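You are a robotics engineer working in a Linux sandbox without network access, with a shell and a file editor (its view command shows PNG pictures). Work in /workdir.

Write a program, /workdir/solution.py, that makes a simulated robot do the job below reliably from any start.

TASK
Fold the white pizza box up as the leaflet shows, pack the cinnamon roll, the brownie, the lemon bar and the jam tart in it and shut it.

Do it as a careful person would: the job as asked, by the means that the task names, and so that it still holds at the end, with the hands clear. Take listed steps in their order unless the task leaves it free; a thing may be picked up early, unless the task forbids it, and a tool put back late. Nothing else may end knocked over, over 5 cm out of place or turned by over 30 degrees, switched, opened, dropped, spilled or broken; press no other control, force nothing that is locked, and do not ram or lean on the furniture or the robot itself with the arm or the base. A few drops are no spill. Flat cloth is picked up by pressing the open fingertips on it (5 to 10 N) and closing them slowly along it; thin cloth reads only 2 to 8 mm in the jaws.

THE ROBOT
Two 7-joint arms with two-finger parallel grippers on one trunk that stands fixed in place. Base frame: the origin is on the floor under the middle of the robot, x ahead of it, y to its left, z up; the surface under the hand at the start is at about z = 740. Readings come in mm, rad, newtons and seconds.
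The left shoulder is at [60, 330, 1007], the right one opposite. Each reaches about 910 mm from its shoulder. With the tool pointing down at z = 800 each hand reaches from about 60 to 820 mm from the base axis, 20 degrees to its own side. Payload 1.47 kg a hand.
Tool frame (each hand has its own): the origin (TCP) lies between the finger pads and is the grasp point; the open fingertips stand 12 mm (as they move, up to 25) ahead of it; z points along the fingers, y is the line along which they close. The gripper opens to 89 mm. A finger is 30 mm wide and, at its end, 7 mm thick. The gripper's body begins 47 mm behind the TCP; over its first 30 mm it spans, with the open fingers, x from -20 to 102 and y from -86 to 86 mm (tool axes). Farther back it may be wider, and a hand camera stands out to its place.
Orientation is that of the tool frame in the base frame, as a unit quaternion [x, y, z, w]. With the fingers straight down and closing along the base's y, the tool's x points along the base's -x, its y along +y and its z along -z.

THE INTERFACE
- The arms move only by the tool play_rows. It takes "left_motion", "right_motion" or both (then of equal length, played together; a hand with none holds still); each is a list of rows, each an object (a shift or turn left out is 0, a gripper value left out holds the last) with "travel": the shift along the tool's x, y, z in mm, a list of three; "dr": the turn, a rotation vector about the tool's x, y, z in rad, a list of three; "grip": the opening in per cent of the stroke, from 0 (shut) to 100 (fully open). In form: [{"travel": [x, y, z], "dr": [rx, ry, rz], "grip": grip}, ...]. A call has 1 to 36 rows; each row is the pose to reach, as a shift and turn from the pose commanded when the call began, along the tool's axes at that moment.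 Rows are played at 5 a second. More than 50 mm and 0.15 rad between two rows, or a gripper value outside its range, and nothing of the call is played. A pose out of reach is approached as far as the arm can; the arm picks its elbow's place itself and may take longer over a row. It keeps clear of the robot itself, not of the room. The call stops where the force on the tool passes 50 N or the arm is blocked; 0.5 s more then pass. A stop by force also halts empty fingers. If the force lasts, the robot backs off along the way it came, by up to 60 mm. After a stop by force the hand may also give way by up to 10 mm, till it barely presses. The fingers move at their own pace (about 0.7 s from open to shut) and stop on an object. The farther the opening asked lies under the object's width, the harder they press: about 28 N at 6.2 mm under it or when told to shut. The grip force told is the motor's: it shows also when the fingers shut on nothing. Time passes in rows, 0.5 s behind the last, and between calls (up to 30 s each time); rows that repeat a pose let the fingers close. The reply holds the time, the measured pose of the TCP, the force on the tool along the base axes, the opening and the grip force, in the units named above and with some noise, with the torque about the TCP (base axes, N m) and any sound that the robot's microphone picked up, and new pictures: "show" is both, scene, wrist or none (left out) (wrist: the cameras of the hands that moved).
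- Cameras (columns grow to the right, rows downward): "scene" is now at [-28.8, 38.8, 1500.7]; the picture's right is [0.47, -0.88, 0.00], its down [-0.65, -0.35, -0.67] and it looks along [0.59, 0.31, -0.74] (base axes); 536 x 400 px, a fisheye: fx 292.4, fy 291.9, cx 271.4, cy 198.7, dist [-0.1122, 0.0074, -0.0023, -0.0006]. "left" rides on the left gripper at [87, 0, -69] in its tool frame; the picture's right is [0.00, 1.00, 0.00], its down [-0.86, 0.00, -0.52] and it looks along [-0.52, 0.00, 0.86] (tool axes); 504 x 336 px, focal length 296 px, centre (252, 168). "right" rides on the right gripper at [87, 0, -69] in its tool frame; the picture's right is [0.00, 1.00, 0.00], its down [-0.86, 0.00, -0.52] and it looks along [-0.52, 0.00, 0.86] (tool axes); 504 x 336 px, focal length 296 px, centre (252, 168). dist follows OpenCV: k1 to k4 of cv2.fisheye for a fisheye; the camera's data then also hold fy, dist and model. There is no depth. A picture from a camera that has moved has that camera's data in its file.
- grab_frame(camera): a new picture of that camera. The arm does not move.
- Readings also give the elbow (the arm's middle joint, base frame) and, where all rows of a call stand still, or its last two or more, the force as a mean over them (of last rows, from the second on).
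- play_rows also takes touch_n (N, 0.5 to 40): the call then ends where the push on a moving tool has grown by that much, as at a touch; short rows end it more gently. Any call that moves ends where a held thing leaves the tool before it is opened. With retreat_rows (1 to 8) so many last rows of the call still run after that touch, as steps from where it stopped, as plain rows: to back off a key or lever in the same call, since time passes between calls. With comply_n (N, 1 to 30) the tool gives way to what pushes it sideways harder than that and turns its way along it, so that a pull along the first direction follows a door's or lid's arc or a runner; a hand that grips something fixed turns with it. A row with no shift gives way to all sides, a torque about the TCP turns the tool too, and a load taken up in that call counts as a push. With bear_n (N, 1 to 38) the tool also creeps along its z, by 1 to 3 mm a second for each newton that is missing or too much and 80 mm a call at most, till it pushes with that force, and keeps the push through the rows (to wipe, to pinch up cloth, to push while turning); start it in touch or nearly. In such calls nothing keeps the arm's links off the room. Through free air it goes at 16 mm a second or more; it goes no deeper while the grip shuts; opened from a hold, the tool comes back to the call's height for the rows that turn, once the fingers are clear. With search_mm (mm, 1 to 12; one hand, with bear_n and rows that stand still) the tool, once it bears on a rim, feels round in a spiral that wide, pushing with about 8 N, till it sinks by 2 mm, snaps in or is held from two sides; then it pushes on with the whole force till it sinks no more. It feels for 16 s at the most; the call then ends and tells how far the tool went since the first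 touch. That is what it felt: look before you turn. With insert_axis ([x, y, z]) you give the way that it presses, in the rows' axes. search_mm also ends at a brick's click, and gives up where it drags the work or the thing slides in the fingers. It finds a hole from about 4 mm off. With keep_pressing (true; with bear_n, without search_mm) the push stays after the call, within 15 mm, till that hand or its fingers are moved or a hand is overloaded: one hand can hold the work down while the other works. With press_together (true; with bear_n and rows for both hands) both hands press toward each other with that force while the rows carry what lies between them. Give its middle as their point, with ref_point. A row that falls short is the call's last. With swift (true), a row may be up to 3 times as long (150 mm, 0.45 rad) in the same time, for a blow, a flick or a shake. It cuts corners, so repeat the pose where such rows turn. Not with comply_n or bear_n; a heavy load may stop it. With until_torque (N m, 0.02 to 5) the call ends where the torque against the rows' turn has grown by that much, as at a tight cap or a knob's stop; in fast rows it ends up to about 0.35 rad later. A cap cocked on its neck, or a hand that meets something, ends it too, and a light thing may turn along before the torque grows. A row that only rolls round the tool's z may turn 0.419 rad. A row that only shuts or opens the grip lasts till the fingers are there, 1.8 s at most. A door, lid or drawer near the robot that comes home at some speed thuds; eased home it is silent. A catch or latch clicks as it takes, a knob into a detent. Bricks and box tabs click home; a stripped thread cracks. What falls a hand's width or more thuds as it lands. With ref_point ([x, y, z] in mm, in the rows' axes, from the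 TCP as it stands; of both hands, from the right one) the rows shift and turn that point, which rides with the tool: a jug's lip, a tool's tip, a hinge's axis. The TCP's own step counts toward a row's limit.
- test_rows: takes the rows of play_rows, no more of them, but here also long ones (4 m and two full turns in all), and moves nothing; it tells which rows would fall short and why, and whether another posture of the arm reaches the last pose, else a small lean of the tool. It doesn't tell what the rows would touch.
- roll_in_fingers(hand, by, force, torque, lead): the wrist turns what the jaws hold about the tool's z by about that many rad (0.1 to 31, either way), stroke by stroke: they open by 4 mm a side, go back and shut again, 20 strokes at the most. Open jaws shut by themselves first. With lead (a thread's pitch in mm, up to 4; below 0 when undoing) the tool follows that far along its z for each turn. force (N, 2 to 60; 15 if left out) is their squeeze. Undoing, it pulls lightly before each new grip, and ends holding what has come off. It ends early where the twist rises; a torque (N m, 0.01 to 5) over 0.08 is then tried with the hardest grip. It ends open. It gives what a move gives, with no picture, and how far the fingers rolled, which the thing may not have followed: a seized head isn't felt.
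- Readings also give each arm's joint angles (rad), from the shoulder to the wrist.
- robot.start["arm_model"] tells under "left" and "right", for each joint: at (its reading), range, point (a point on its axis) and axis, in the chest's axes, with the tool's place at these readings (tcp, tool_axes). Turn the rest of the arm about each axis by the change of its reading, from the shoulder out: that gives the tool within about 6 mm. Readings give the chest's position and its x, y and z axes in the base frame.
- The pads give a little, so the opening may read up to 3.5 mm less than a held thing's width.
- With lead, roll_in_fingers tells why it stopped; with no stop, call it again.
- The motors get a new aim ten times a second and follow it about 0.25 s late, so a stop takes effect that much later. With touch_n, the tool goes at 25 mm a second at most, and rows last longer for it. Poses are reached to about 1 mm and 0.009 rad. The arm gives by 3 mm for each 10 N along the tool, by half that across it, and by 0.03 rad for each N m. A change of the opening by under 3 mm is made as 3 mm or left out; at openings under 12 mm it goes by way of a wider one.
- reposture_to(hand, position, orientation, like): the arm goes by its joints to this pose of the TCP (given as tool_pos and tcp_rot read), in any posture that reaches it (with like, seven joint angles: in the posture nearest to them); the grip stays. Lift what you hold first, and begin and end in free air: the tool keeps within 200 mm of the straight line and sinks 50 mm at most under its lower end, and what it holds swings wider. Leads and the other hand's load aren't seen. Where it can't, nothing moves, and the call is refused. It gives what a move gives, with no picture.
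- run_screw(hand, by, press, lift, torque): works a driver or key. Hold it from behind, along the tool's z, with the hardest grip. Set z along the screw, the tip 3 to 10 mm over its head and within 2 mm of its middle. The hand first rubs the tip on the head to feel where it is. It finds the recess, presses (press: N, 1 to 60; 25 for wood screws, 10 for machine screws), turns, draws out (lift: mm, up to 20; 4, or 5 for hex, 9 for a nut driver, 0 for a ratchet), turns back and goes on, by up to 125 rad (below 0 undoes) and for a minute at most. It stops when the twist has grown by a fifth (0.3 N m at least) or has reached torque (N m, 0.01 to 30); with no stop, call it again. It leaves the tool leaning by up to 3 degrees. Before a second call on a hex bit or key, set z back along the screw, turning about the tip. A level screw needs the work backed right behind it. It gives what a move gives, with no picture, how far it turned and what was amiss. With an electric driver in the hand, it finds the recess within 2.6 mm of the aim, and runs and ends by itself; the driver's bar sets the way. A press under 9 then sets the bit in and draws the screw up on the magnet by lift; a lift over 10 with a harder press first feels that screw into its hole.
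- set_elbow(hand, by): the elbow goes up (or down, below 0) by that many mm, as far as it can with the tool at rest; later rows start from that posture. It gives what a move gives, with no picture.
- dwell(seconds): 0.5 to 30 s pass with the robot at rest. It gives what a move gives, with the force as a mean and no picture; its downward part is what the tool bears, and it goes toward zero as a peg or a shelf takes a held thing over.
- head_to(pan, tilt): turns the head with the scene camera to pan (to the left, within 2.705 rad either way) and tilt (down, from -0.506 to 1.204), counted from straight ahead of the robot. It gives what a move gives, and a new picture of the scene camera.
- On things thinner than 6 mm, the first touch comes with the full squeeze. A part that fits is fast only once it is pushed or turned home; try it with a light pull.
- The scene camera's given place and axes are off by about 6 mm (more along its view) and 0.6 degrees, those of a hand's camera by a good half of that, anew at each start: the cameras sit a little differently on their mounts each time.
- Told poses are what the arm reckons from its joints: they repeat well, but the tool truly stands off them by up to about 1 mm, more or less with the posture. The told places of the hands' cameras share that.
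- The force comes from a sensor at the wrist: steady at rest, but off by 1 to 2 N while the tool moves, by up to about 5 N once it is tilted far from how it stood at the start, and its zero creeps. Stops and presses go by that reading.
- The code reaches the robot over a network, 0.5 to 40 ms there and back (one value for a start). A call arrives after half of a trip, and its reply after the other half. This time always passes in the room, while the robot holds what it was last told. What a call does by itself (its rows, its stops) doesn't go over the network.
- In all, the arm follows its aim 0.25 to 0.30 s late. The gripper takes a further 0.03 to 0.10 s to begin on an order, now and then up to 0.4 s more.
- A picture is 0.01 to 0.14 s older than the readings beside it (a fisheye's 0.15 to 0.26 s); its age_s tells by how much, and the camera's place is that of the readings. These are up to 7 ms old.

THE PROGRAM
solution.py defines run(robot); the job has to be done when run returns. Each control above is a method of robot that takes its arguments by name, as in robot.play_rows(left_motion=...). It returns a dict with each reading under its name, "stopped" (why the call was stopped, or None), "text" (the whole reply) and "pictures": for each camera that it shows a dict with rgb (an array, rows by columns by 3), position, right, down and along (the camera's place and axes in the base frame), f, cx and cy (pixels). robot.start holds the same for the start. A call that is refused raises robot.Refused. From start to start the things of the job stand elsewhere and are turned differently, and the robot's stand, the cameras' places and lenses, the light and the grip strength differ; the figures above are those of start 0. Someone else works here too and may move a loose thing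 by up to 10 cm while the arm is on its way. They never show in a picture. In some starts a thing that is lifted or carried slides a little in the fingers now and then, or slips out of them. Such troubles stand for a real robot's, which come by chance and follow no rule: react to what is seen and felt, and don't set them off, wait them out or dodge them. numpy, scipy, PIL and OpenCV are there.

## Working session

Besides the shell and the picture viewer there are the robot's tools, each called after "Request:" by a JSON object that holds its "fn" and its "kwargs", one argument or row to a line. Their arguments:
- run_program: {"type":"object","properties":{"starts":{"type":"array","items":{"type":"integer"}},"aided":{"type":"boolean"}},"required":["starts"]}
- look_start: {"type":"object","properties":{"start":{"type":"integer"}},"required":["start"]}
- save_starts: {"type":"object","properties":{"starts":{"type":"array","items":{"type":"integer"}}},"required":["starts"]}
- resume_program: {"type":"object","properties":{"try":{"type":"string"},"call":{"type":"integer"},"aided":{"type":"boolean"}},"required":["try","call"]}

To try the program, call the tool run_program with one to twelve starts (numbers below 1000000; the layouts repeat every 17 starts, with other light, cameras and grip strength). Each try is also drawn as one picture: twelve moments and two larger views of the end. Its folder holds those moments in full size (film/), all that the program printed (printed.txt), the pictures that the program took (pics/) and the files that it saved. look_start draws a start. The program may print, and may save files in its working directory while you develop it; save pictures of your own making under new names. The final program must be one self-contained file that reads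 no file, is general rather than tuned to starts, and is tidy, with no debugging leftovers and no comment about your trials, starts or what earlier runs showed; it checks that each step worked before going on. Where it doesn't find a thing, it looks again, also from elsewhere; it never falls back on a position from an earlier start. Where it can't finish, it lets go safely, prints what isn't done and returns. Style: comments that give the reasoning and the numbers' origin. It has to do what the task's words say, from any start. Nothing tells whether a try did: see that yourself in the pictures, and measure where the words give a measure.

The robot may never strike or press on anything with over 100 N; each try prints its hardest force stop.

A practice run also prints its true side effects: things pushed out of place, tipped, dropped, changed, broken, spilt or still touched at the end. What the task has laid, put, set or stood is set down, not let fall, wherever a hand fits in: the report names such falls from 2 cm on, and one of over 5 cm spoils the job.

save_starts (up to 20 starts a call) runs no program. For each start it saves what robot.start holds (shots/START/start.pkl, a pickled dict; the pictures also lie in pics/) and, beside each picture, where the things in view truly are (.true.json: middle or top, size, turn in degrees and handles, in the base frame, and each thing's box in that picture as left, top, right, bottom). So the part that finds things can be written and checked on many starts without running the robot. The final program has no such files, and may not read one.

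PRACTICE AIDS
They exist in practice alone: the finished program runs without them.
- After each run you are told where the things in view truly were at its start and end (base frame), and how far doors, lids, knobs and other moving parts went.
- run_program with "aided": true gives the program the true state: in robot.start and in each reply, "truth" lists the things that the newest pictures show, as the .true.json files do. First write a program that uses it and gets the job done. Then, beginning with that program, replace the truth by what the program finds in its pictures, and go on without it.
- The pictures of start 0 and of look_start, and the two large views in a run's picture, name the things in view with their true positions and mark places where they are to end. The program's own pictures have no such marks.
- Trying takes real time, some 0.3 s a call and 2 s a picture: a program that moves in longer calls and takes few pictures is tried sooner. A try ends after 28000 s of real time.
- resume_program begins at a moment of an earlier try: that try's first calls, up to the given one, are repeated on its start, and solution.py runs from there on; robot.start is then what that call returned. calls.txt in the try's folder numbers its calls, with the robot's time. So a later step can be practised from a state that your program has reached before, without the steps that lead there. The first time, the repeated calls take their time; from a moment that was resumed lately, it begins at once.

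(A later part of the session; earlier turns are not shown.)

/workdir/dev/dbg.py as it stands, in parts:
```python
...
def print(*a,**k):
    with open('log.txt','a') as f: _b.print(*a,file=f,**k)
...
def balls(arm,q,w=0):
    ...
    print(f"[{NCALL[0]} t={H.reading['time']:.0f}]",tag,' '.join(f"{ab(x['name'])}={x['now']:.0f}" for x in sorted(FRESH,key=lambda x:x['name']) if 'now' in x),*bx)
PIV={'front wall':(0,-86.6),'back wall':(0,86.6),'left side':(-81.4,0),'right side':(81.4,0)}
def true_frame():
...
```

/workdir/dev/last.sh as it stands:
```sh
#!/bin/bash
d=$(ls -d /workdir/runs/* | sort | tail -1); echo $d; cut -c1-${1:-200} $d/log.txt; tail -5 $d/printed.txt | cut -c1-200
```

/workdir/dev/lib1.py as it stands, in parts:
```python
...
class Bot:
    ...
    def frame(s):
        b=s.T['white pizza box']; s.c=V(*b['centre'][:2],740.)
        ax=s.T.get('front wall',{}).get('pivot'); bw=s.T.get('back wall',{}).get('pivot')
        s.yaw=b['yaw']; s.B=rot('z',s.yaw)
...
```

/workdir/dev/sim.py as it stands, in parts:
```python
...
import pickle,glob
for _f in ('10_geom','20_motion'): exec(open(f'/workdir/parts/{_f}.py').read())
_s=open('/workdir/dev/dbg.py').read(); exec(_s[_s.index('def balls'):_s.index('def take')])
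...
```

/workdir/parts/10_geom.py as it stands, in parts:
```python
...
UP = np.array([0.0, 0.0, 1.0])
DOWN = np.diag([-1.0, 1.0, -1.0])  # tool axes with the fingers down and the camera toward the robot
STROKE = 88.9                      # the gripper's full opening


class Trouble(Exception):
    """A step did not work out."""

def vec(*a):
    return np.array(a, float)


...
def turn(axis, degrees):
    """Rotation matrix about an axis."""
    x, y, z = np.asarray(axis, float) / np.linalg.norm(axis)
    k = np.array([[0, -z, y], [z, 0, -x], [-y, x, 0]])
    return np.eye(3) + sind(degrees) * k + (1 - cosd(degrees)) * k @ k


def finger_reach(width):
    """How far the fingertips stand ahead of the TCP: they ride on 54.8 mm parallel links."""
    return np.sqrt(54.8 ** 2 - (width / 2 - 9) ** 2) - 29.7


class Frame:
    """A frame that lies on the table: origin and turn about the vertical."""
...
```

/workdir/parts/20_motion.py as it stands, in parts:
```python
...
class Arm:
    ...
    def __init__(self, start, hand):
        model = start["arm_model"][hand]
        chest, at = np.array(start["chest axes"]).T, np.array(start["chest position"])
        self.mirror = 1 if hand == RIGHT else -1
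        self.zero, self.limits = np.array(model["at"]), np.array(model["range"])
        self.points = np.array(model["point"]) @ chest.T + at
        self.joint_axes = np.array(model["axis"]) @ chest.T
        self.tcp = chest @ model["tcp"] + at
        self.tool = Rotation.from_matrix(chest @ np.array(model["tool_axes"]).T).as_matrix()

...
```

View /workdir/dev/a.png

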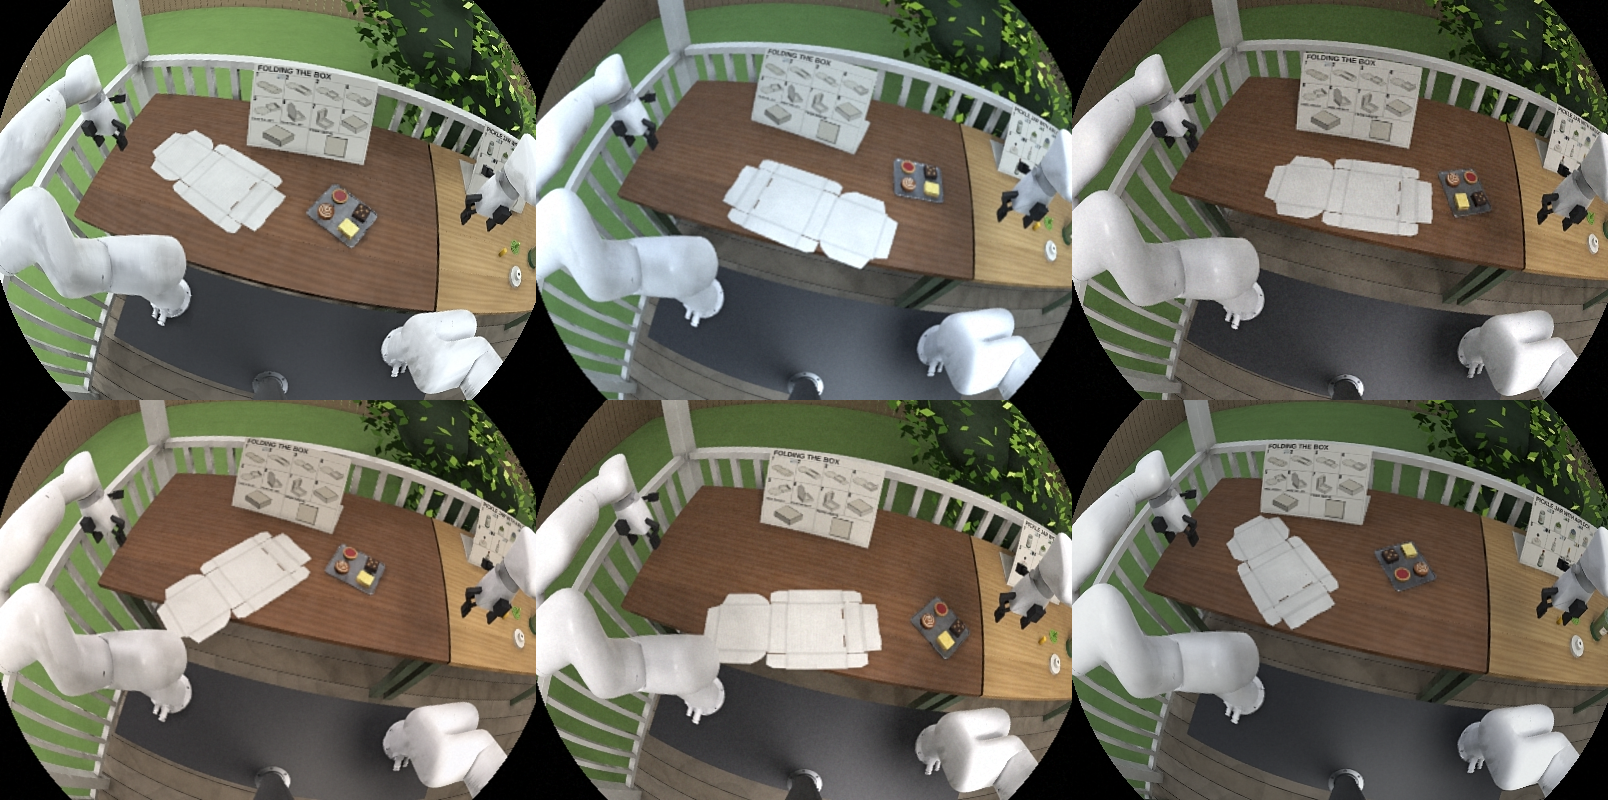

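View /workdir/dev/b.png

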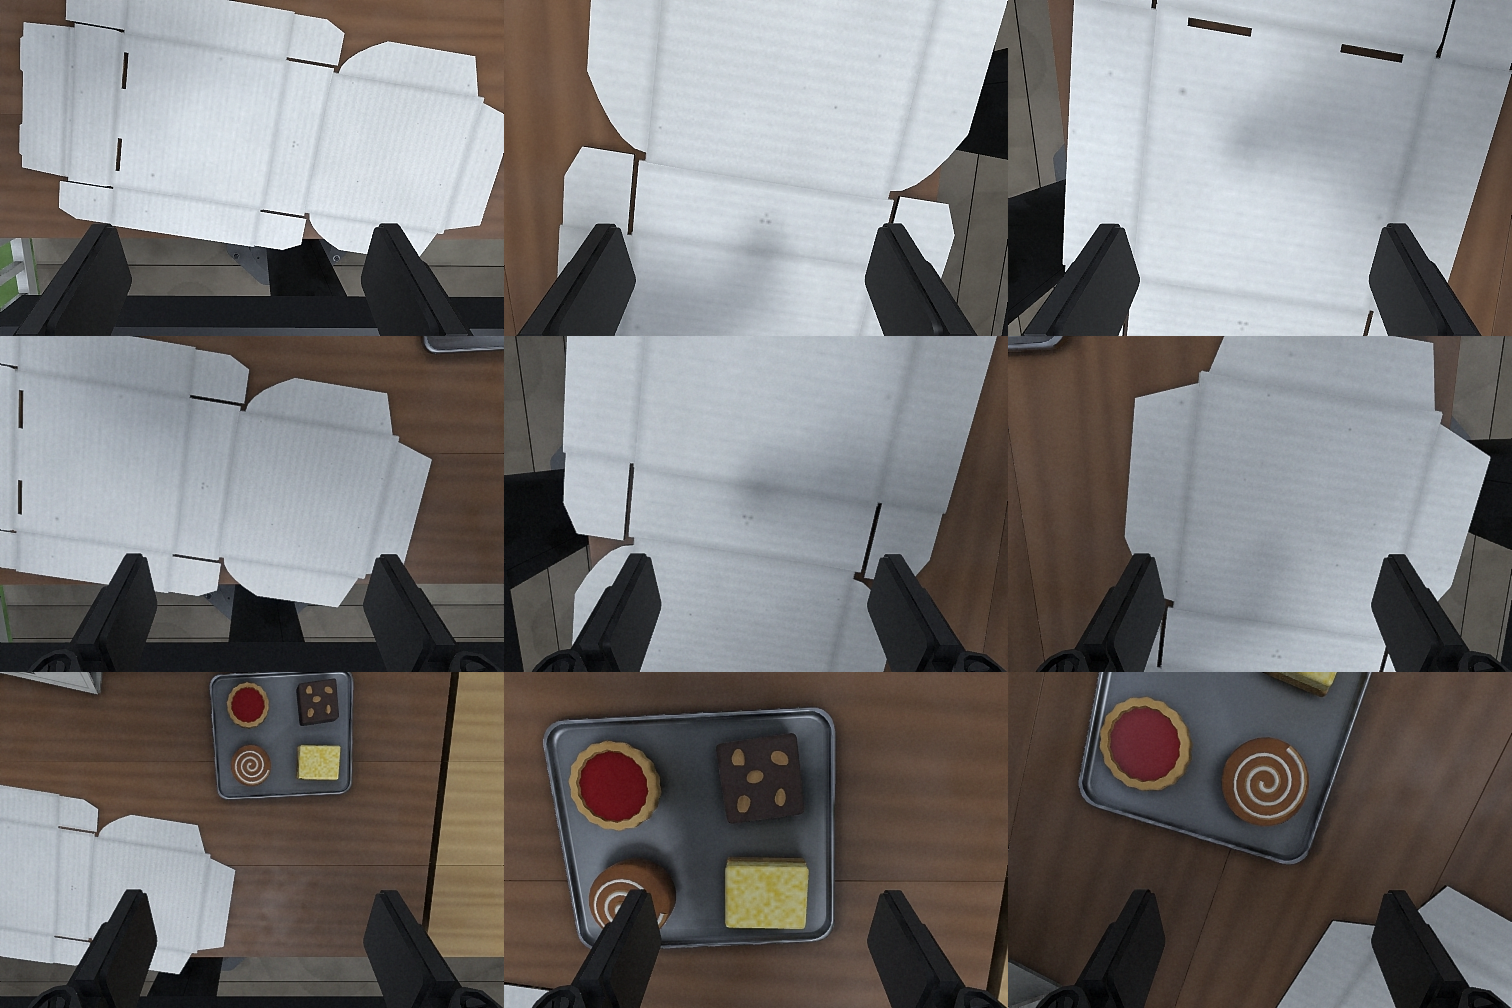

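```bash
cd /workdir; cat > parts/30_see.py <<'E'


# ---------------------------------------------------------------- pictures

class View:
    """A picture, with the place it was taken from and the parts of it that the robot itself hides."""

    def __init__(self, picture, balls, mount=np.zeros(6), white=None):
        self.lens = picture
        self.remount(mount)
        rgb = cv2.GaussianBlur(picture["rgb"].astype(np.float32), (0, 0), 0.8) + 4
        # the brightest things in view are card, leaflet or arm, all white: they give the colour cast
        bright = rgb[..., 2] >= np.percentile(rgb[..., 2], 97)
        self.white = np.median(rgb[bright], axis=0) if white is None else white
        self.rgb = rgb / self.white.astype(np.float32)
        # about 0 on the brown table, 0.4 on lit card and 0.2 on card in shade
        self.pale = self.rgb[..., 2] - 0.6 * self.rgb[..., 0]
        self.clear = np.ones(self.pale.shape, np.uint8)
        ahead = (balls[:, :3] - self.eye) @ self.axes[:, 2]
        for ball, depth in zip(balls, ahead):
            if depth > ball[3] + 5:
                ring = ball[:3] + ball[3] * np.vstack([self.axes.T, -self.axes.T, np.array(CUBE) @ self.axes.T / 3 ** .5])
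                cv2.fillConvexPoly(self.clear, cv2.convexHull(self.project(ring).astype(np.int32)), 0)
        self.clear = cv2.erode(self.clear, np.ones((5, 5), np.uint8))

    def remount(self, mount):
        """Correct the told place by a shift (mm) and a turn (degrees) in the camera's own axes."""
        axes = np.array([self.lens[k] for k in ("right", "down", "along")], float).T
        self.eye = self.lens["position"] + axes @ mount[:3]
        self.axes = axes @ Rotation.from_rotvec(np.radians(mount[3:])).as_matrix()

    def project(self, points):
        x, y, z = np.moveaxis((points - self.eye) @ self.axes, -1, 0)
        lens = self.lens
        if "dist" in lens:
            r = np.hypot(x, y) + 1e-9
            a = np.arctan2(r, z)
            scale = a * np.polyval([*lens["dist"][::-1], 1], a * a) / r
        else:
            scale = 1 / np.maximum(z, 5)
        return np.stack([lens["cx"] - 0.5 + lens["f"] * x * scale,
                         lens["cy"] - 0.5 + lens.get("fy", lens["f"]) * y * scale], -1)


def sample(image, pixels):
    """The image's values at these pixels; 0 beyond its border."""
    flat = np.asarray(pixels, np.float32).reshape(-1, pixels.shape[-2], 2)
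    return cv2.remap(image, flat, None, cv2.INTER_LINEAR).reshape(pixels.shape[:-1] + image.shape[2:])


def grid(x0, x1, y0, y1, z, step):
    """Points of a level plane; rows run along x, columns along y."""
    x, y = np.meshgrid(np.arange(x0, x1, step), np.arange(y0, y1, step), indexing="ij")
    return np.stack([x, y, np.full(x.shape, z)], -1).astype(float)


# ---------------------------------------------------------------- the box

def mirrored(half):
    return half + [(-u, v) for u, v in half[::-1]]


def blank():
    """The blank as measured in pictures: for each panel its parent, a point and the axis of its crease,
    and its outline. u runs across the blank and v from the front wall to the lid, both from the floor's middle."""
    across = lambda parent, v, half: (parent, (0, v), (np.sign(v), 0), mirrored(half))
    panels = {
        "floor": (None, (0, 0), (1, 0), mirrored([(81.4, -86.6), (81.4, 86.6)])),
        "front wall": across("floor", -86.6, [(82.5, -86.6), (82.5, -133.6)]),
        "wall top": across("front wall", -133.6, [(80, -133.6), (80, -140.5)]),
        "inner wall": across("wall top", -140.5, [(79.5, -140.5), (76.5, -184), (63, -184), (60, -187), (29, -187), (26, -184)]),
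        "back wall": across("floor", 86.6, [(82, 86.6), (82, 133.3)]),
        "lid": across("back wall", 133.3, [(77, 133.3), (77, 297)]),
        "flap": across("lid", 297, [(71, 297), (60, 336)])}
    for s, side in ((-1, "near "), (1, "far ")):
        flip = lambda points: [(s * u, v) for u, v in points]
        panels[side + "side"] = ("floor", (s * 81.4, 0), (0, -s), flip([(81.4, -83.3), (129, -83.3), (129, 83.3), (81.4, 83.3)]))
        panels[side + "front ear"] = (side + "side", (0, -83.3), (-1, 0),
                                      flip([(84, -83.3), (127, -83.3), (127, -123), (118, -141.5), (84, -141.5)]))
        panels[side + "back ear"] = (side + "side", (0, 83.3), (1, 0),
                                     flip([(84, 83.3), (127, 83.3), (127, 119), (118, 137), (84, 137)]))
        panels[side + "wing"] = ("lid", (s * 76.5, 0), (0, -s),
                                 flip([(76.5, 139.5), (85, 140.5), (96, 147), (104, 159), (116, 183), (116, 277), (76.5, 290.5)]))
    return panels


class Box:
    """Where the box lies and how far each crease is folded, in degrees."""

    PANELS = blank()

    def __init__(self):
        self.frame = None
        self.angle = dict.fromkeys(self.PANELS, 0.0)
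        rim, along, owner = [], [], []
        for k, (_, _, _, outline) in enumerate(self.PANELS.values()):
            corners = np.array([(u, v, CARD / 2) for u, v in outline])
            for a, b in zip(corners, np.roll(corners, -1, 0)):
                length = np.linalg.norm(b - a)
                for t in np.linspace(0, 1, int(length / 5) + 1, endpoint=False):
                    rim.append(a + (b - a) * t)
                    along.append((b - a) / length * (t > 0))  # corners have no direction
                    owner.append(k)
        self.rim, self.along, self.owner = np.array(rim), np.array(along), np.array(owner)

    def edges(self, frame, angle, eye):
        """The panels' rims in the room, on the face that is turned to the eye, and their directions."""
        placed = {None: (frame.axes, frame.origin)}
        for name, (parent, point, axis, _) in self.PANELS.items():
            rot, shift = placed[parent]
            step, point = turn((*axis, 0), angle[name]), vec(*point, CARD / 2)
            placed[name] = rot @ step, rot @ (point - step @ point) + shift
        rots, shifts = (np.array([placed[name][k] for name in self.PANELS])[self.owner] for k in (0, 1))
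        points, normals = np.einsum("nij,nj->ni", rots, self.rim) + shifts, rots[:, :, 2]
        facing = np.sign(((eye - points) * normals).sum(1, keepdims=True))
        return points + normals * facing * CARD / 2, np.einsum("nij,nj->ni", rots, self.along)

    def fill(self, pixels, shape):
        mask = np.zeros(shape, np.uint8)
        for k in range(len(self.PANELS)):
            cv2.fillPoly(mask, [np.round(pixels[self.owner == k] * 8).astype(np.int32)], 1, shift=3)
        return mask

    def silhouette(self, view, angle):
        pixels = view.project(self.edges(self.frame, angle, view.eye)[0])
        return cv2.morphologyEx(self.fill(pixels, view.pale.shape), cv2.MORPH_CLOSE, np.ones((7, 7), np.uint8))

    def search(self, view):
        """Find the box anywhere on the table, by its silhouette at every turn."""
        step = 6.0
        plane = grid(-100, 1100, -700, 1000, TABLE, step)
        pixels = view.project(plane)
        seen = sample(np.clip(view.pale / 0.14 - 1, -1, 1) * view.clear, pixels)
        near = self.frame.origin if self.frame else vec(430, 190, TABLE)
        best = -np.inf
        for yaw in range(-180, 180, 5):
            points = self.edges(Frame(*near, yaw), self.angle, view.eye)[0]
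            shadow = view.eye + (points - view.eye) * (view.eye[2] - TABLE) / (view.eye[2] - points[:, 2:])
            mask = self.fill(((shadow - near) / step + 65)[:, 1::-1], (131, 131))
            # pale inside, and a band of bare table all round
            template = (2.0 * mask - cv2.dilate(mask, np.ones((9, 9), np.uint8))).astype(np.float32)
            template[cv2.erode(mask, np.ones((9, 9), np.uint8)) > 0] = 0.3
            score = cv2.matchTemplate(seen, template, cv2.TM_CCORR)
            if score.max() > best:
                i, j = np.unravel_index(score.argmax(), score.shape)
                best, self.frame = score.max(), Frame(*plane[i + 65, j + 65], yaw)

    def measure(self, view, reach):
        """Look for the step from card to table within `reach` pixels of each rim point on the silhouette.
        Gives the points' numbers, the outward normals, the pixels found, and which of them are sound."""
        points, along = self.edges(self.frame, self.angle, view.eye)
        pixels = view.project(points)
        normals = (view.project(points + along) - pixels)[:, ::-1] * (1, -1)
        normals /= np.linalg.norm(normals, axis=1, keepdims=True) + 1e-9
        across = lambda image, t: sample(image, pixels[:, None] + normals[:, None] * np.reshape(t, (-1, 1)))
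        inside = across(self.silhouette(view, self.angle), [-3, 3]).astype(int)
        normals *= (inside[:, 0] - inside[:, 1])[:, None]
        used = np.flatnonzero(normals.any(1) & across(view.clear, [-4, 0, 4]).all(1))
        steps = np.arange(-reach - 3, reach + 4)
        pale = across(view.pale, steps)[used]
        drop = pale[:, :-2] - pale[:, 2:]
        valid = (pale[:, :-6] > 0.11) & (pale[:, 6:] < 0.6 * pale[:, :-6]) & (across(view.clear, steps[6:])[used] > 0)
        strength = drop[:, 2:-2] * valid * (1 - 0.3 * np.abs(steps[3:-3]) / reach)
        k, n = strength.argmax(1), np.arange(len(used))
        a, b, c = drop[n, k + 1], drop[n, k + 2], drop[n, k + 3]
        offset = k - reach + np.clip(0.5 * (a - c) / np.minimum(a - 2 * b + c, -1e-6), -1, 1)
        return used, normals[used], pixels[used] + normals[used] * offset[:, None], strength[n, k] > 0.04

    def fit(self, views, mounts=None, reaches=(20, 8, 3, 3)):
        """Fit place, turn and folded creases to the outline in these pictures, and with `mounts`
        (a correction for each picture, shared within a camera) the cameras too. Gives the share of the outline found."""
        start, folded = self.frame, [name for name, a in self.angle.items() if a]
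        cameras = list({id(m): m for m in mounts or []}.values())
        x0 = np.concatenate([[*start.origin[:2], start.yaw], [self.angle[name] for name in folded], *cameras])
        # what is believed beforehand holds what the pictures leave open; the mounts' spread is the stated one
        spread = np.array([30, 30, 10] + [5] * len(folded) + [3, 3, 3, 0.3, 0.3, 0.3] * len(cameras))

        def apply(x):
            self.frame = Frame(x[0], x[1], TABLE, x[2])
            self.angle.update(zip(folded, x[3:]))
            for mount, values in zip(cameras, x[3 + len(folded):].reshape(-1, 6)):
                mount[:] = values
            for view, mount in zip(views, mounts or []):
                view.remount(mount)

        def misses(x):
            apply(x)
            return np.concatenate([((view.project(self.edges(self.frame, self.angle, view.eye)[0][used]) - found) * normals).sum(1)[sound]
                                   for view, (used, normals, found, sound) in zip(views, seen)])

        x = x0
        for reach in reaches:
            seen = [self.measure(view, reach) for view in views]
            scale = max(reach / 4, 0.7)
            robust = lambda r: r * (1 + (r / scale) ** 2) ** -0.35
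            x = least_squares(lambda x: np.r_[robust(misses(x)), (x - x0) / spread], x, x_scale=spread, max_nfev=12).x
            apply(x)
        return (np.abs(misses(x)) < 1.5).sum() / max(sum(len(used) for used, *_ in seen), 30)

    def gauge(self, view, name):
        """How far a crease is folded: the angle whose silhouette agrees best with the picture."""
        evidence = np.clip(view.pale / 0.11 - 1, -1, 1) * view.clear
        trials = np.arange(0, 121, 3.0)
        scores = [(evidence * self.silhouette(view, {**self.angle, name: a})).sum() for a in trials]
        return trials[np.argmax(scores)]
E
python3 - <<'E'
s=open('/workdir/parts/10_geom.py').read()
s=s.replace('''STROKE = 88.9                      # the gripper's full opening
''','''STROKE = 88.9                      # the gripper's full opening
TABLE = 740.0                      # height of the table top
CARD = 2.6                         # thickness of the card
CUBE = [(x, y, z) for x in (-1, 1) for y in (-1, 1) for z in (-1, 1)]
''')
open('/workdir/parts/10_geom.py','w').write(s)
E
cat > dev/vis.py <<'E'
import sys,json,glob,pickle,time,os
for _f in ('10_geom','20_motion','30_see'): exec(open(f'/workdir/parts/{_f}.py').read())
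from PIL import Image
np.set_printoptions(precision=2, suppress=True, linewidth=170)
def load(f):
    p=json.load(open(f.replace('.png','.json'))); p['rgb']=np.array(Image.open(f).convert('RGB')); p['position']=np.array(p['position']); return p
def fingerballs(p,w=88.9):
    ax=np.array([p[k] for k in ('right','down','along')]).T
    C=np.array([[0,1,0],[-.856,0,-.516],[-.516,0,.856]]).T
    R=ax@C.T; tcp=p['position']-R@vec(87,0,-69); tl=finger_reach(w); out=[]
    for sy in (-1,1):
        for t in np.linspace(0,1,6):
            out.append(np.r_[tcp+R@vec(0,sy*(w/2+4+8*t),tl-8-45*t),17])
    return np.array(out)
def mkview(f,**k):
    p=load(f); return View(p,fingerballs(p) if 'dist' not in p else np.zeros((0,4)),**k)
def draw(box,v,reach=3):
    im=v.lens['rgb'].copy(); im[v.clear==0]=im[v.clear==0]//2+np.array([60,0,0],np.uint8)
    used,n,found,ok=box.measure(v,reach); px=v.project(box.edges(box.frame,box.angle,v.eye)[0])[used]
    for p,q,o in zip(px,found,ok):
        cv2.circle(im,tuple(np.round(p).astype(int).tolist()),1,(0,255,0) if o and np.linalg.norm(p-q)<1.5 else (255,0,0),-1)
    return im
def sheet(ims,cols,f='/workdir/dev/a.png',sc=1):
    h=max(i.shape[0] for i in ims); w=max(i.shape[1] for i in ims)
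    W=np.zeros((h*((len(ims)+cols-1)//cols),w*cols,3),np.uint8)
    for k,i in enumerate(ims): W[h*(k//cols):h*(k//cols)+i.shape[0],w*(k%cols):w*(k%cols)+i.shape[1]]=i
    if sc!=1: W=cv2.resize(W,None,fx=sc,fy=sc,interpolation=cv2.INTER_AREA if sc<1 else cv2.INTER_CUBIC)
    Image.fromarray(W).save(f)
E
cat > dev/v1.py <<'E'
exec(open('/workdir/dev/vis.py').read())
ims=[]; RES=[]
for s in (0,1,4,6,7,8,10,13,15,16):
    d=f'/workdir/runs/038_start{s}'
    tr=open(d+'/log.txt').readline().strip() if os.path.exists(d+'/log.txt') else ''
    t0=time.time(); b=Box(); v=mkview(d+'/pics/004_scene.png'); b.search(v); c=(b.frame.origin[:2],b.frame.yaw); q=b.fit([v],reaches=(6,3,3))
    print(s,tr[:40],'| search',c,'fit',b.frame.origin[:2],round(b.frame.yaw,2),'q %.2f'%q,'%.1fs'%(time.time()-t0))
    fl=sorted(glob.glob(d+'/pics/*_left.png'))[1:]; fr=sorted(glob.glob(d+'/pics/*_right.png'))[1:-3]
    if not fl: continue
    vs=[mkview(f) for f in fl+fr]; m={'l':np.zeros(6),'r':np.zeros(6)}
    q=b.fit(vs[:1]); print('    one',b.frame.origin[:2],round(b.frame.yaw,2),'q %.2f'%q)
    t0=time.time(); q=b.fit(vs,[m['l']]*len(fl)+[m['r']]*len(fr)); print('    all',b.frame.origin[:2],round(b.frame.yaw,2),'q %.2f'%q,m,'%.1fs'%(time.time()-t0))
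    for v in vs:
        used,n,found,ok=b.measure(v,5); P,A=b.edges(b.frame,b.angle,v.eye); px=v.project(P[used])
        r=((found-px)*n).sum(1); N=np.cross(A[used],UP); g=((v.project(P[used]+N)-px)*n).sum(1)
        for i,ri,gi,o in zip(used,r,g,ok):
            if o: RES.append((i,ri/abs(gi),ri))
    if s in (4,8): ims+=[draw(b,v) for v in vs]
sheet(ims,3)
RES=np.array(RES); pickle.dump(RES,open('/workdir/dev/res.pkl','wb'))
names=list(b.PANELS); k0=None; acc=[]
for i in range(len(b.rim)+1):
    if i==len(b.rim) or not b.along[i].any():
        if acc and len(np.concatenate(acc))>8:
            print(names[b.owner[k0]],b.rim[k0,:2],'->',' '.join('%.1f'%np.median(a) if len(a) else '-' for a in acc[::max(1,len(acc)//6)]),'| %.2f'%np.median(np.concatenate(acc)))
        k0=i; acc=[]
    else: acc.append(RES[RES[:,0]==i,1])
E
python3 dev/v1.py
```

```text
0 [462.8 300.2 740. ] -22.775244330804348 | search (array([452., 296.]), -25.0) fit [455.01 293.36] -22.83 q 1.00 0.3s
    one [465.21 302.07] -21.59 q 0.53
    all [463.4  301.17] -22.8 q 0.88 {'l': array([-0.55, -1.57,  4.39, -0.09, -0.21,  0.6 ]), 'r': array([0.6 , 0.55, 2.25, 0.02, 0.17, 0.38])} 1.6s
1 [413.2 234.8 740. ] 20.29283208174216 | search (array([428., 254.]), 20.0) fit [427.77 249.5 ] 19.99 q 0.77 0.2s
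    one [413.53 243.32] 19.99 q 0.85
    all [413.84 234.5 ] 20.63 q 0.92 {'l': array([ 6.48, -0.09,  0.75, -0.09,  0.28, -0.51]), 'r': array([-2.28, -0.78, -3.39,  0.33, -0.28, -0.36])} 1.7s
4 [411.  187.8 740. ] 170.64702074990674 | search (array([410., 194.]), 170.0) fit [406.52 193.04] 171.03 q 0.92 0.2s
    one [411.59 185.24] 171.51 q 0.47
    all [412.55 188.83] 170.53 q 0.91 {'l': array([ 2.14,  2.75,  6.34,  0.44, -0.03,  0.34]), 'r': array([ -2.13,   0.39, -10.38,   0.11,  -0.35,   0.45])} 1.6s
6  | search (array([470.,  50.]), 5.0) fit [470.6   49.42] 5.16 q 0.99 0.2s
7 [512.2 218.8 740. ] 51.13222249767931 | search (array([524., 218.]), 50.0) fit [523.19 220.61] 51.7 q 0.95 0.2s
    one [512.12 217.97] 51.23 q 0.81
    all [512.44 218.45] 51.7 q 0.87 {'l': array([-1.37,  0.5 , -2.79,  0.14,  0.21, -0.66]), 'r': array([ 4.69, -2.21,  3.91,  0.07,  0.08, -0.14])} 1.5s
8 [425.2 163.5 740. ] -29.291775776550267 | search (array([410., 164.]), -30.0) fit [411.85 162.87] -29.68 q 0.99 0.2s
    one [424.54 165.87] -29.43 q 1.00
    all [425.46 163.1 ] -29.64 q 0.91 {'l': array([ 1.45,  0.84, -0.6 ,  0.25,  0.22,  0.27]), 'r': array([-4.8 , -1.49,  1.02,  0.36, -0.09,  0.29])} 1.6s
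10 [371.2 221.5 740. ] -39.142223761546624 | search (array([368., 218.]), -40.0) fit [367.32 213.98] -38.76 q 1.00 0.2s
    one [371.49 221.26] -38.98 q 0.41
    all [369.71 219.96] -38.54 q 0.88 {'l': array([-3.28,  0.75,  6.1 ,  0.31,  0.2 , -0.92]), 'r': array([ 1.68, -4.33, -8.05,  0.26, -0.54, -0.35])} 1.4s
13  | search (array([344.,  86.]), 15.0) fit [343.64  87.05] 14.44 q 0.91 0.2s
15 [462.2 350.  740. ] -40.51765417291613 | search (array([470., 344.]), -40.0) fit [468.38 345.53] -40.68 q 0.98 0.2s
    one [461.46 353.26] -40.21 q 0.89
    all [463.58 351.85] -40.4 q 0.92 {'l': array([0.05, 0.19, 1.65, 0.42, 0.16, 0.07]), 'r': array([0., 0., 0., 0., 0., 0.])} 0.5s
16 [518.1 208.  740. ] 48.751729070525975 | search (array([518., 206.]), 50.0) fit [515.58 204.35] 48.75 q 0.99 0.2s
    one [510.12 207.98] 48.94 q 0.63
    all [518.14 207.84] 48.79 q 0.91 {'l': array([ 3.16, -2.74,  4.54,  0.33, -0.6 ,  0.09]), 'r': array([-0.6 ,  0.5 , -1.99,  0.54, -0.28, -0.2 ])} 1.7s
inner wall [  79.5 -140.5] -> -0.4 -0.2 -0.3 -0.3 -0.2 -0.3 -0.3 -0.3 | -0.28
inner wall [  76.5 -184. ] -> 1.1 1.1 | 1.06
inner wall [  60. -187.] -> 1.1 1.0 1.0 1.1 0.9 0.8 | 1.00
inner wall [  26. -184.] -> 0.7 0.6 0.7 0.3 0.4 0.5 0.6 0.3 0.4 0.5 | 0.48
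inner wall [ -29. -187.] -> 0.7 0.6 0.8 0.7 0.8 0.7 | 0.68
inner wall [ -63. -184.] -> 0.8 0.7 | 0.79
inner wall [ -76.5 -184. ] -> -0.1 -0.1 -0.1 -0.1 -0.1 -0.2 -0.3 -0.3 | -0.17
lid [ 77.  133.3] -> 1.1 - - - - - - | 1.08
lid [ 77. 297.] -> 1.3 - - - - - | 0.99
lid [-77. 297.] -> 0.9 - - - - - - | 1.00
flap [ 71. 297.] -> 1.3 1.2 1.1 1.0 1.0 0.9 0.8 1.0 | 1.22
flap [ 60. 336.] -> 0.5 0.4 0.2 0.1 0.0 0.2 | 0.11
flap [-60. 336.] -> 0.7 0.8 0.9 1.0 1.1 1.2 1.2 1.3 | 1.08
near side [-129.   -83.3] -> -0.1 0.0 -0.0 -0.1 -0.1 -0.1 -0.1 | -0.06
near front ear [-127.   -83.3] -> 0.0 0.1 0.1 0.1 0.1 0.1 0.1 | 0.10
near front ear [-127. -123.] -> -0.2 -0.2 -0.2 -0.2 | -0.22
near front ear [-118.  -141.5] -> 1.0 1.0 1.1 1.0 1.1 1.0 | 1.05
near back ear [-127.    83.3] -> -0.1 -0.1 -0.0 0.0 0.0 -0.0 0.0 | -0.02
near back ear [-127.  119.] -> -0.4 -0.4 -0.3 -0.3 | -0.37
near back ear [-118.  137.] -> 1.2 1.2 1.3 1.2 0.7 0.2 | 1.17
near wing [-76.5 139.5] -> -0.0 | -0.00
near wing [-85.  140.5] -> -0.4 -1.4 | -1.21
near wing [-96. 147.] -> -1.4 -1.0 | -1.09
near wing [-104.  159.] -> -0.3 0.1 0.2 0.2 0.3 | 0.11
near wing [-116.  183.] -> 0.3 0.2 0.2 0.2 0.2 0.2 | 0.21
near wing [-116.  277.] -> -1.3 -1.0 -0.7 -0.5 -0.3 -0.1 0.0 0.2 | -0.29
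far side [129.  -83.3] -> -0.1 -0.0 -0.0 0.0 -0.1 -0.1 -0.1 | -0.05
far front ear [127.  -83.3] -> -0.1 -0.0 -0.0 -0.0 -0.1 -0.0 -0.1 | -0.05
far front ear [ 127. -123.] -> -0.2 -0.2 -0.2 -0.4 | -0.27
far front ear [ 118.  -141.5] -> 1.4 1.4 1.4 1.2 1.2 1.2 | 1.30
far back ear [127.   83.3] -> -0.0 0.0 0.0 0.1 0.1 0.1 0.1 | 0.05
far back ear [127. 119.] -> -0.6 -0.7 -0.6 -0.6 | -0.69
far back ear [118. 137.] -> 0.7 0.7 0.9 0.7 0.7 0.2 | 0.72
far wing [ 76.5 139.5] -> 0.1 | 0.14
far wing [ 85.  140.5] -> -0.4 -1.1 | -0.81
far wing [ 96. 147.] -> -1.3 -0.6 | -0.80
far wing [104. 159.] -> -0.1 0.3 0.4 0.5 0.4 | 0.25
far wing [116. 183.] -> 0.3 0.3 0.2 0.3 0.4 0.4 | 0.27
far wing [116. 277.] -> -1.2 -0.9 -0.8 -0.5 -0.4 -0.0 0.1 0.4 | -0.33
```

View /workdir/dev/a.png

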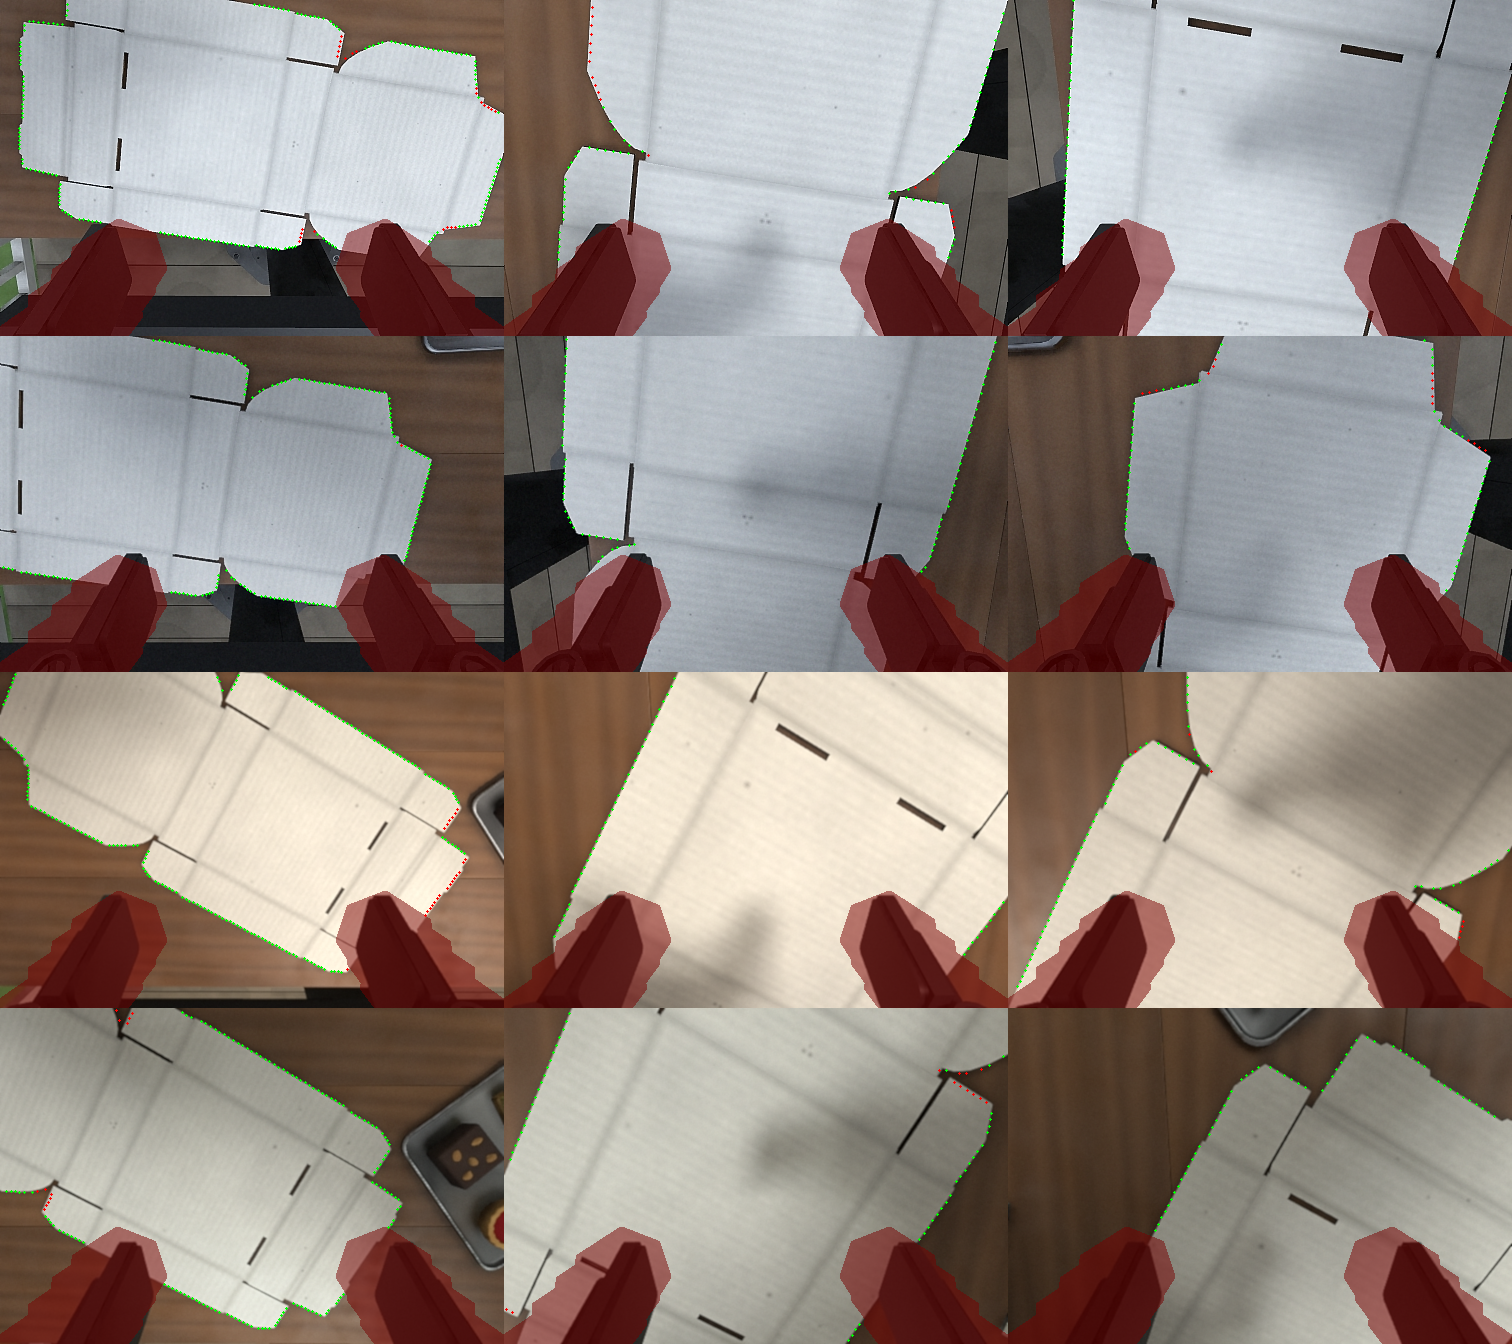

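```bash
cd /workdir; python3 - <<'E'
s=open('parts/30_see.py').read()
for a,b in [("[(79.5, -140.5), (76.5, -184), (63, -184), (60, -187), (29, -187), (26, -184)]","[(79.2, -140.5), (76.3, -184.7), (63, -184.7), (60, -187.8), (29, -187.8), (26, -184.7)]"),
("[(77, 133.3), (77, 297)]","[(77.8, 133.3), (77.8, 298)]"),("[(71, 297), (60, 336)]","[(72.2, 297), (61, 336.2)]"),
("(127, -123), (118, -141.5), (84, -141.5)","(127, -122.6), (117.2, -142.7), (84, -142.7)"),
("(127, 119), (118, 137), (84, 137)","(127, 118.2), (116.8, 138), (84, 138)"),
("(85, 140.5), (96, 147), (104, 159), (116, 183), (116, 277), (76.5, 290.5)","(85, 141), (95.2, 148), (104, 159), (116.2, 182.6), (116.2, 275.7), (76.5, 291)"),
("[3, 3, 3, 0.3, 0.3, 0.3]","[3, 3, 6, 0.35, 0.35, 0.35]")]:
    assert a in s; s=s.replace(a,b)
open('parts/30_see.py','w').write(s)
E
python3 dev/v1.py | grep -v "^    one" | cut -c1-170 | awk 'NR<=18 || ($NF>0.45 || $NF<-0.45)'
cat > dev/v2.py <<'E'
exec(open('/workdir/dev/vis.py').read())
import re
def truth(s):
    T={}
    for f in glob.glob(f'/workdir/shots/{s}/pics/*.true.json'):
        t=json.load(open(f)); t=t['things'] if isinstance(t,dict) else t
        for x in t: T[x['name']]=x
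    return T
if __name__=='__main__':
  ims=[]
  for s in (0,1,4,7,8,10,15,16):
    d=f'/workdir/runs/038_start{s}'; T=truth(s); fr=sorted(glob.glob(d+'/pics/*_right.png'))
    w=mkview(fr[1]).white
    c=T['baking tin']['centre']
    for f in fr[-3:-1]:
        v=mkview(f,white=w/w.max()*230); P=grid(c[0]-110,c[0]+110,c[1]-110,c[1]+110,766,1.1)
        ims.append(np.clip(sample(v.rgb,v.project(P))*230,0,255).astype(np.uint8))
        out=''
        for n,r in (('jam tart',12),('lemon bar',14),('brownie',19),('cinnamon roll',19),('baking tin',5)):
            q=T[n]['centre']; a=sample(v.rgb,v.project(grid(q[0]-r,q[0]+r,q[1]-r,q[1]+r,T[n]['foot_top_z'][1],1))).reshape(-1,3)+1e-3
            m=np.median(np.c_[np.log(a[:,0]/a[:,1]),np.log(a[:,1]/a[:,2]),a[:,1]],0); out+=f' {n[:3]} {m}'
        a=v.rgb.reshape(-1,3); print(s,out,'med',np.median(np.c_[np.log(a[:,0]/a[:,1]),np.log(a[:,1]/a[:,2]),a[:,1]],0))
  sheet(ims,8)
E
python3 dev/v2.py
```

```text
0 [462.8 300.2 740. ] -22.775244330804348 | search (array([452., 296.]), -25.0) fit [455.33 294.18] -22.92 q 1.00 0.3s
    all [463.15 300.52] -22.8 q 0.99 {'l': array([-0.87, -1.88,  4.61, -0.14, -0.16,  0.55]), 'r': array([0.49, 0.53, 2.24, 0.02, 0.21, 0.35])} 1.4s
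1 [413.2 234.8 740. ] 20.29283208174216 | search (array([428., 254.]), 20.0) fit [427.17 250.24] 20.05 q 0.87 0.2s
    all [413.66 235.07] 20.6 q 0.99 {'l': array([ 6.55, -2.72,  0.8 , -0.51,  0.2 , -0.46]), 'r': array([-2.55, -1.14, -3.36,  0.29, -0.22, -0.34])} 1.5s
4 [411.  187.8 740. ] 170.64702074990674 | search (array([410., 194.]), 170.0) fit [406.57 193.22] 171.1 q 0.99 0.2s
    all [412.73 188.95] 170.47 q 1.00 {'l': array([ 3.76,  2.02,  6.18,  0.37, -0.32,  0.39]), 'r': array([ -2.14,   0.52, -10.53,   0.13,  -0.34,   0.46])} 1.3s
6  | search (array([470.,  50.]), 5.0) fit [470.55  49.74] 5.13 q 1.00 0.2s
7 [512.2 218.8 740. ] 51.13222249767931 | search (array([524., 218.]), 50.0) fit [523.22 220.57] 51.69 q 0.95 0.2s
    all [512.52 218.26] 51.54 q 0.92 {'l': array([-1.68,  0.02, -2.9 ,  0.08,  0.23, -0.53]), 'r': array([ 3.21, -3.  ,  2.73, -0.  ,  0.4 , -0.04])} 1.6s
8 [425.2 163.5 740. ] -29.291775776550267 | search (array([410., 164.]), -30.0) fit [412.14 163.39] -29.7 q 0.99 0.2s
    all [425.65 163.26] -29.46 q 1.00 {'l': array([ 2.17, -0.56, -0.66,  0.06,  0.08,  0.02]), 'r': array([-5.07, -2.21,  1.04,  0.26, -0.01,  0.17])} 1.3s
10 [371.2 221.5 740. ] -39.142223761546624 | search (array([368., 218.]), -40.0) fit [367.7  214.46] -38.78 q 1.00 0.2s
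    all [370.01 220.21] -38.5 q 0.95 {'l': array([-3.49,  0.91,  6.11,  0.33,  0.23, -0.99]), 'r': array([ 1.05, -4.16, -8.38,  0.28, -0.39, -0.42])} 1.3s
13  | search (array([344.,  86.]), 15.0) fit [343.46  87.51] 14.45 q 0.92 0.2s
15 [462.2 350.  740. ] -40.51765417291613 | search (array([470., 350.]), -40.0) fit [468.93 346.16] -40.66 q 1.00 0.2s
    all [463.  351.2] -40.44 q 1.00 {'l': array([-0.14,  0.19,  1.72,  0.41,  0.2 ,  0.08]), 'r': array([0., 0., 0., 0., 0., 0.])} 0.3s
16 [518.1 208.  740. ] 48.751729070525975 | search (array([518., 206.]), 50.0) fit [515.65 204.29] 48.74 q 0.99 0.2s
    all [518.25 207.56] 48.69 q 0.98 {'l': array([ 4.2 , -2.06,  4.75,  0.45, -0.75,  0.15]), 'r': array([-1.4 , -0.04, -2.63,  0.49, -0.08, -0.11])} 1.4s
inner wall [  76.3 -184.7] -> 0.5 0.6 | 0.56
inner wall [ -63.  -184.7] -> 0.5 0.5 | 0.49
near wing [-95.2 148. ] -> -0.7 -0.4 | -0.61
far front ear [ 117.2 -142.7] -> 0.5 0.5 0.5 0.4 0.4 0.4 | 0.46
0  jam [ 1.44 -0.11  0.16] lem [0.   0.4  1.12] bro [0.21 0.1  0.31] cin [0.19 0.14 0.68] bak [-0.01 -0.03  0.59] med [0.26 0.21 0.45]
0  jam [ 1.34 -0.09  0.17] lem [0.03 0.4  1.08] bro [0.2  0.07 0.28] cin [0.31 0.29 0.52] bak [-0.01 -0.01  0.5 ] med [0.25 0.2  0.44]
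1  jam [ 1.49 -0.16  0.13] lem [0.08 0.51 0.87] bro [0.2  0.08 0.26] cin [0.25 0.22 0.47] bak [-0.02 -0.04  0.58] med [0.21 0.23 0.41]
1  jam [ 0.5  -0.05  0.36] lem [0.12 0.56 0.59] bro [0.24 0.12 0.14] cin [0.16 0.09 0.24] bak [-0.02 -0.03  0.4 ] med [0.23 0.19 0.29]
4  jam [ 1.46 -0.18  0.1 ] lem [0.08 0.49 0.77] bro [0.2  0.06 0.22] cin [0.24 0.19 0.38] bak [-0.03 -0.04  0.4 ] med [0.17 0.13 0.34]
4  jam [ 1.46 -0.17  0.11] lem [0.07 0.48 0.72] bro [0.18 0.03 0.19] cin [0.04 0.01 0.23] bak [-0.03 -0.04  0.29] med [0.23 0.18 0.33]
7  jam [ 1.33 -0.1   0.14] lem [0.09 0.5  0.91] bro [0.22 0.09 0.25] cin [0.28 0.24 0.46] bak [ 0.   -0.01  0.43] med [0.26 0.21 0.42]
7  jam [ 1.38 -0.11  0.15] lem [0.09 0.52 0.96] bro [0.21 0.06 0.26] cin [0.38 0.36 0.46] bak [-0.   -0.01  0.43] med [0.26 0.21 0.44]
8  jam [ 1.13 -0.07  0.2 ] lem [0.09 0.49 0.83] bro [0.22 0.1  0.27] cin [0.2  0.15 0.51] bak [-0.01 -0.04  0.69] med [0.24 0.21 0.37]
8  jam [ 1.28 -0.05  0.11] lem [0.1  0.53 0.61] bro [0.25 0.11 0.12] cin [0.35 0.36 0.28] bak [0.   0.04 0.26] med [0.09 0.07 0.3 ]
10  jam [ 1.4  -0.12  0.15] lem [0.07 0.42 0.99] bro [0.21 0.09 0.28] cin [0.17 0.13 0.6 ] bak [-0.01 -0.01  0.68] med [0.24 0.21 0.41]
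10  jam [0. 0. 0.] lem [0.07 0.48 1.  ] bro [0.19 0.05 0.29] cin [0.12 0.09 0.53] bak [-0.02 -0.03  0.44] med [0.25 0.2  0.41]
15  jam [ 1.33 -0.38  0.19] lem [-0.09  0.16  1.21] bro [ 0.06 -0.17  0.37] cin [ 0.05 -0.07  0.67] bak [-0.16 -0.29  0.68] med [ 0.06 -0.02  0.58]
15  jam [ 0.99 -0.32  0.22] lem [-0.1   0.19  1.23] bro [ 0.04 -0.2   0.28] cin [ 0.08 -0.03  0.55] bak [-0.16 -0.26  0.57] med [ 0.11 -0.04  0.5 ]
16  jam [ 1.47 -0.12  0.12] lem [0.09 0.49 0.85] bro [0.2  0.08 0.2 ] cin [0.22 0.18 0.46] bak [ 0.   -0.01  0.45] med [0.19 0.16 0.4 ]
16  jam [ 1.4  -0.1   0.13] lem [0.08 0.51 0.92] bro [0.22 0.09 0.2 ] cin [0.1  0.08 0.23] bak [-0.01  0.01  0.34] med [0.26 0.22 0.36]
```

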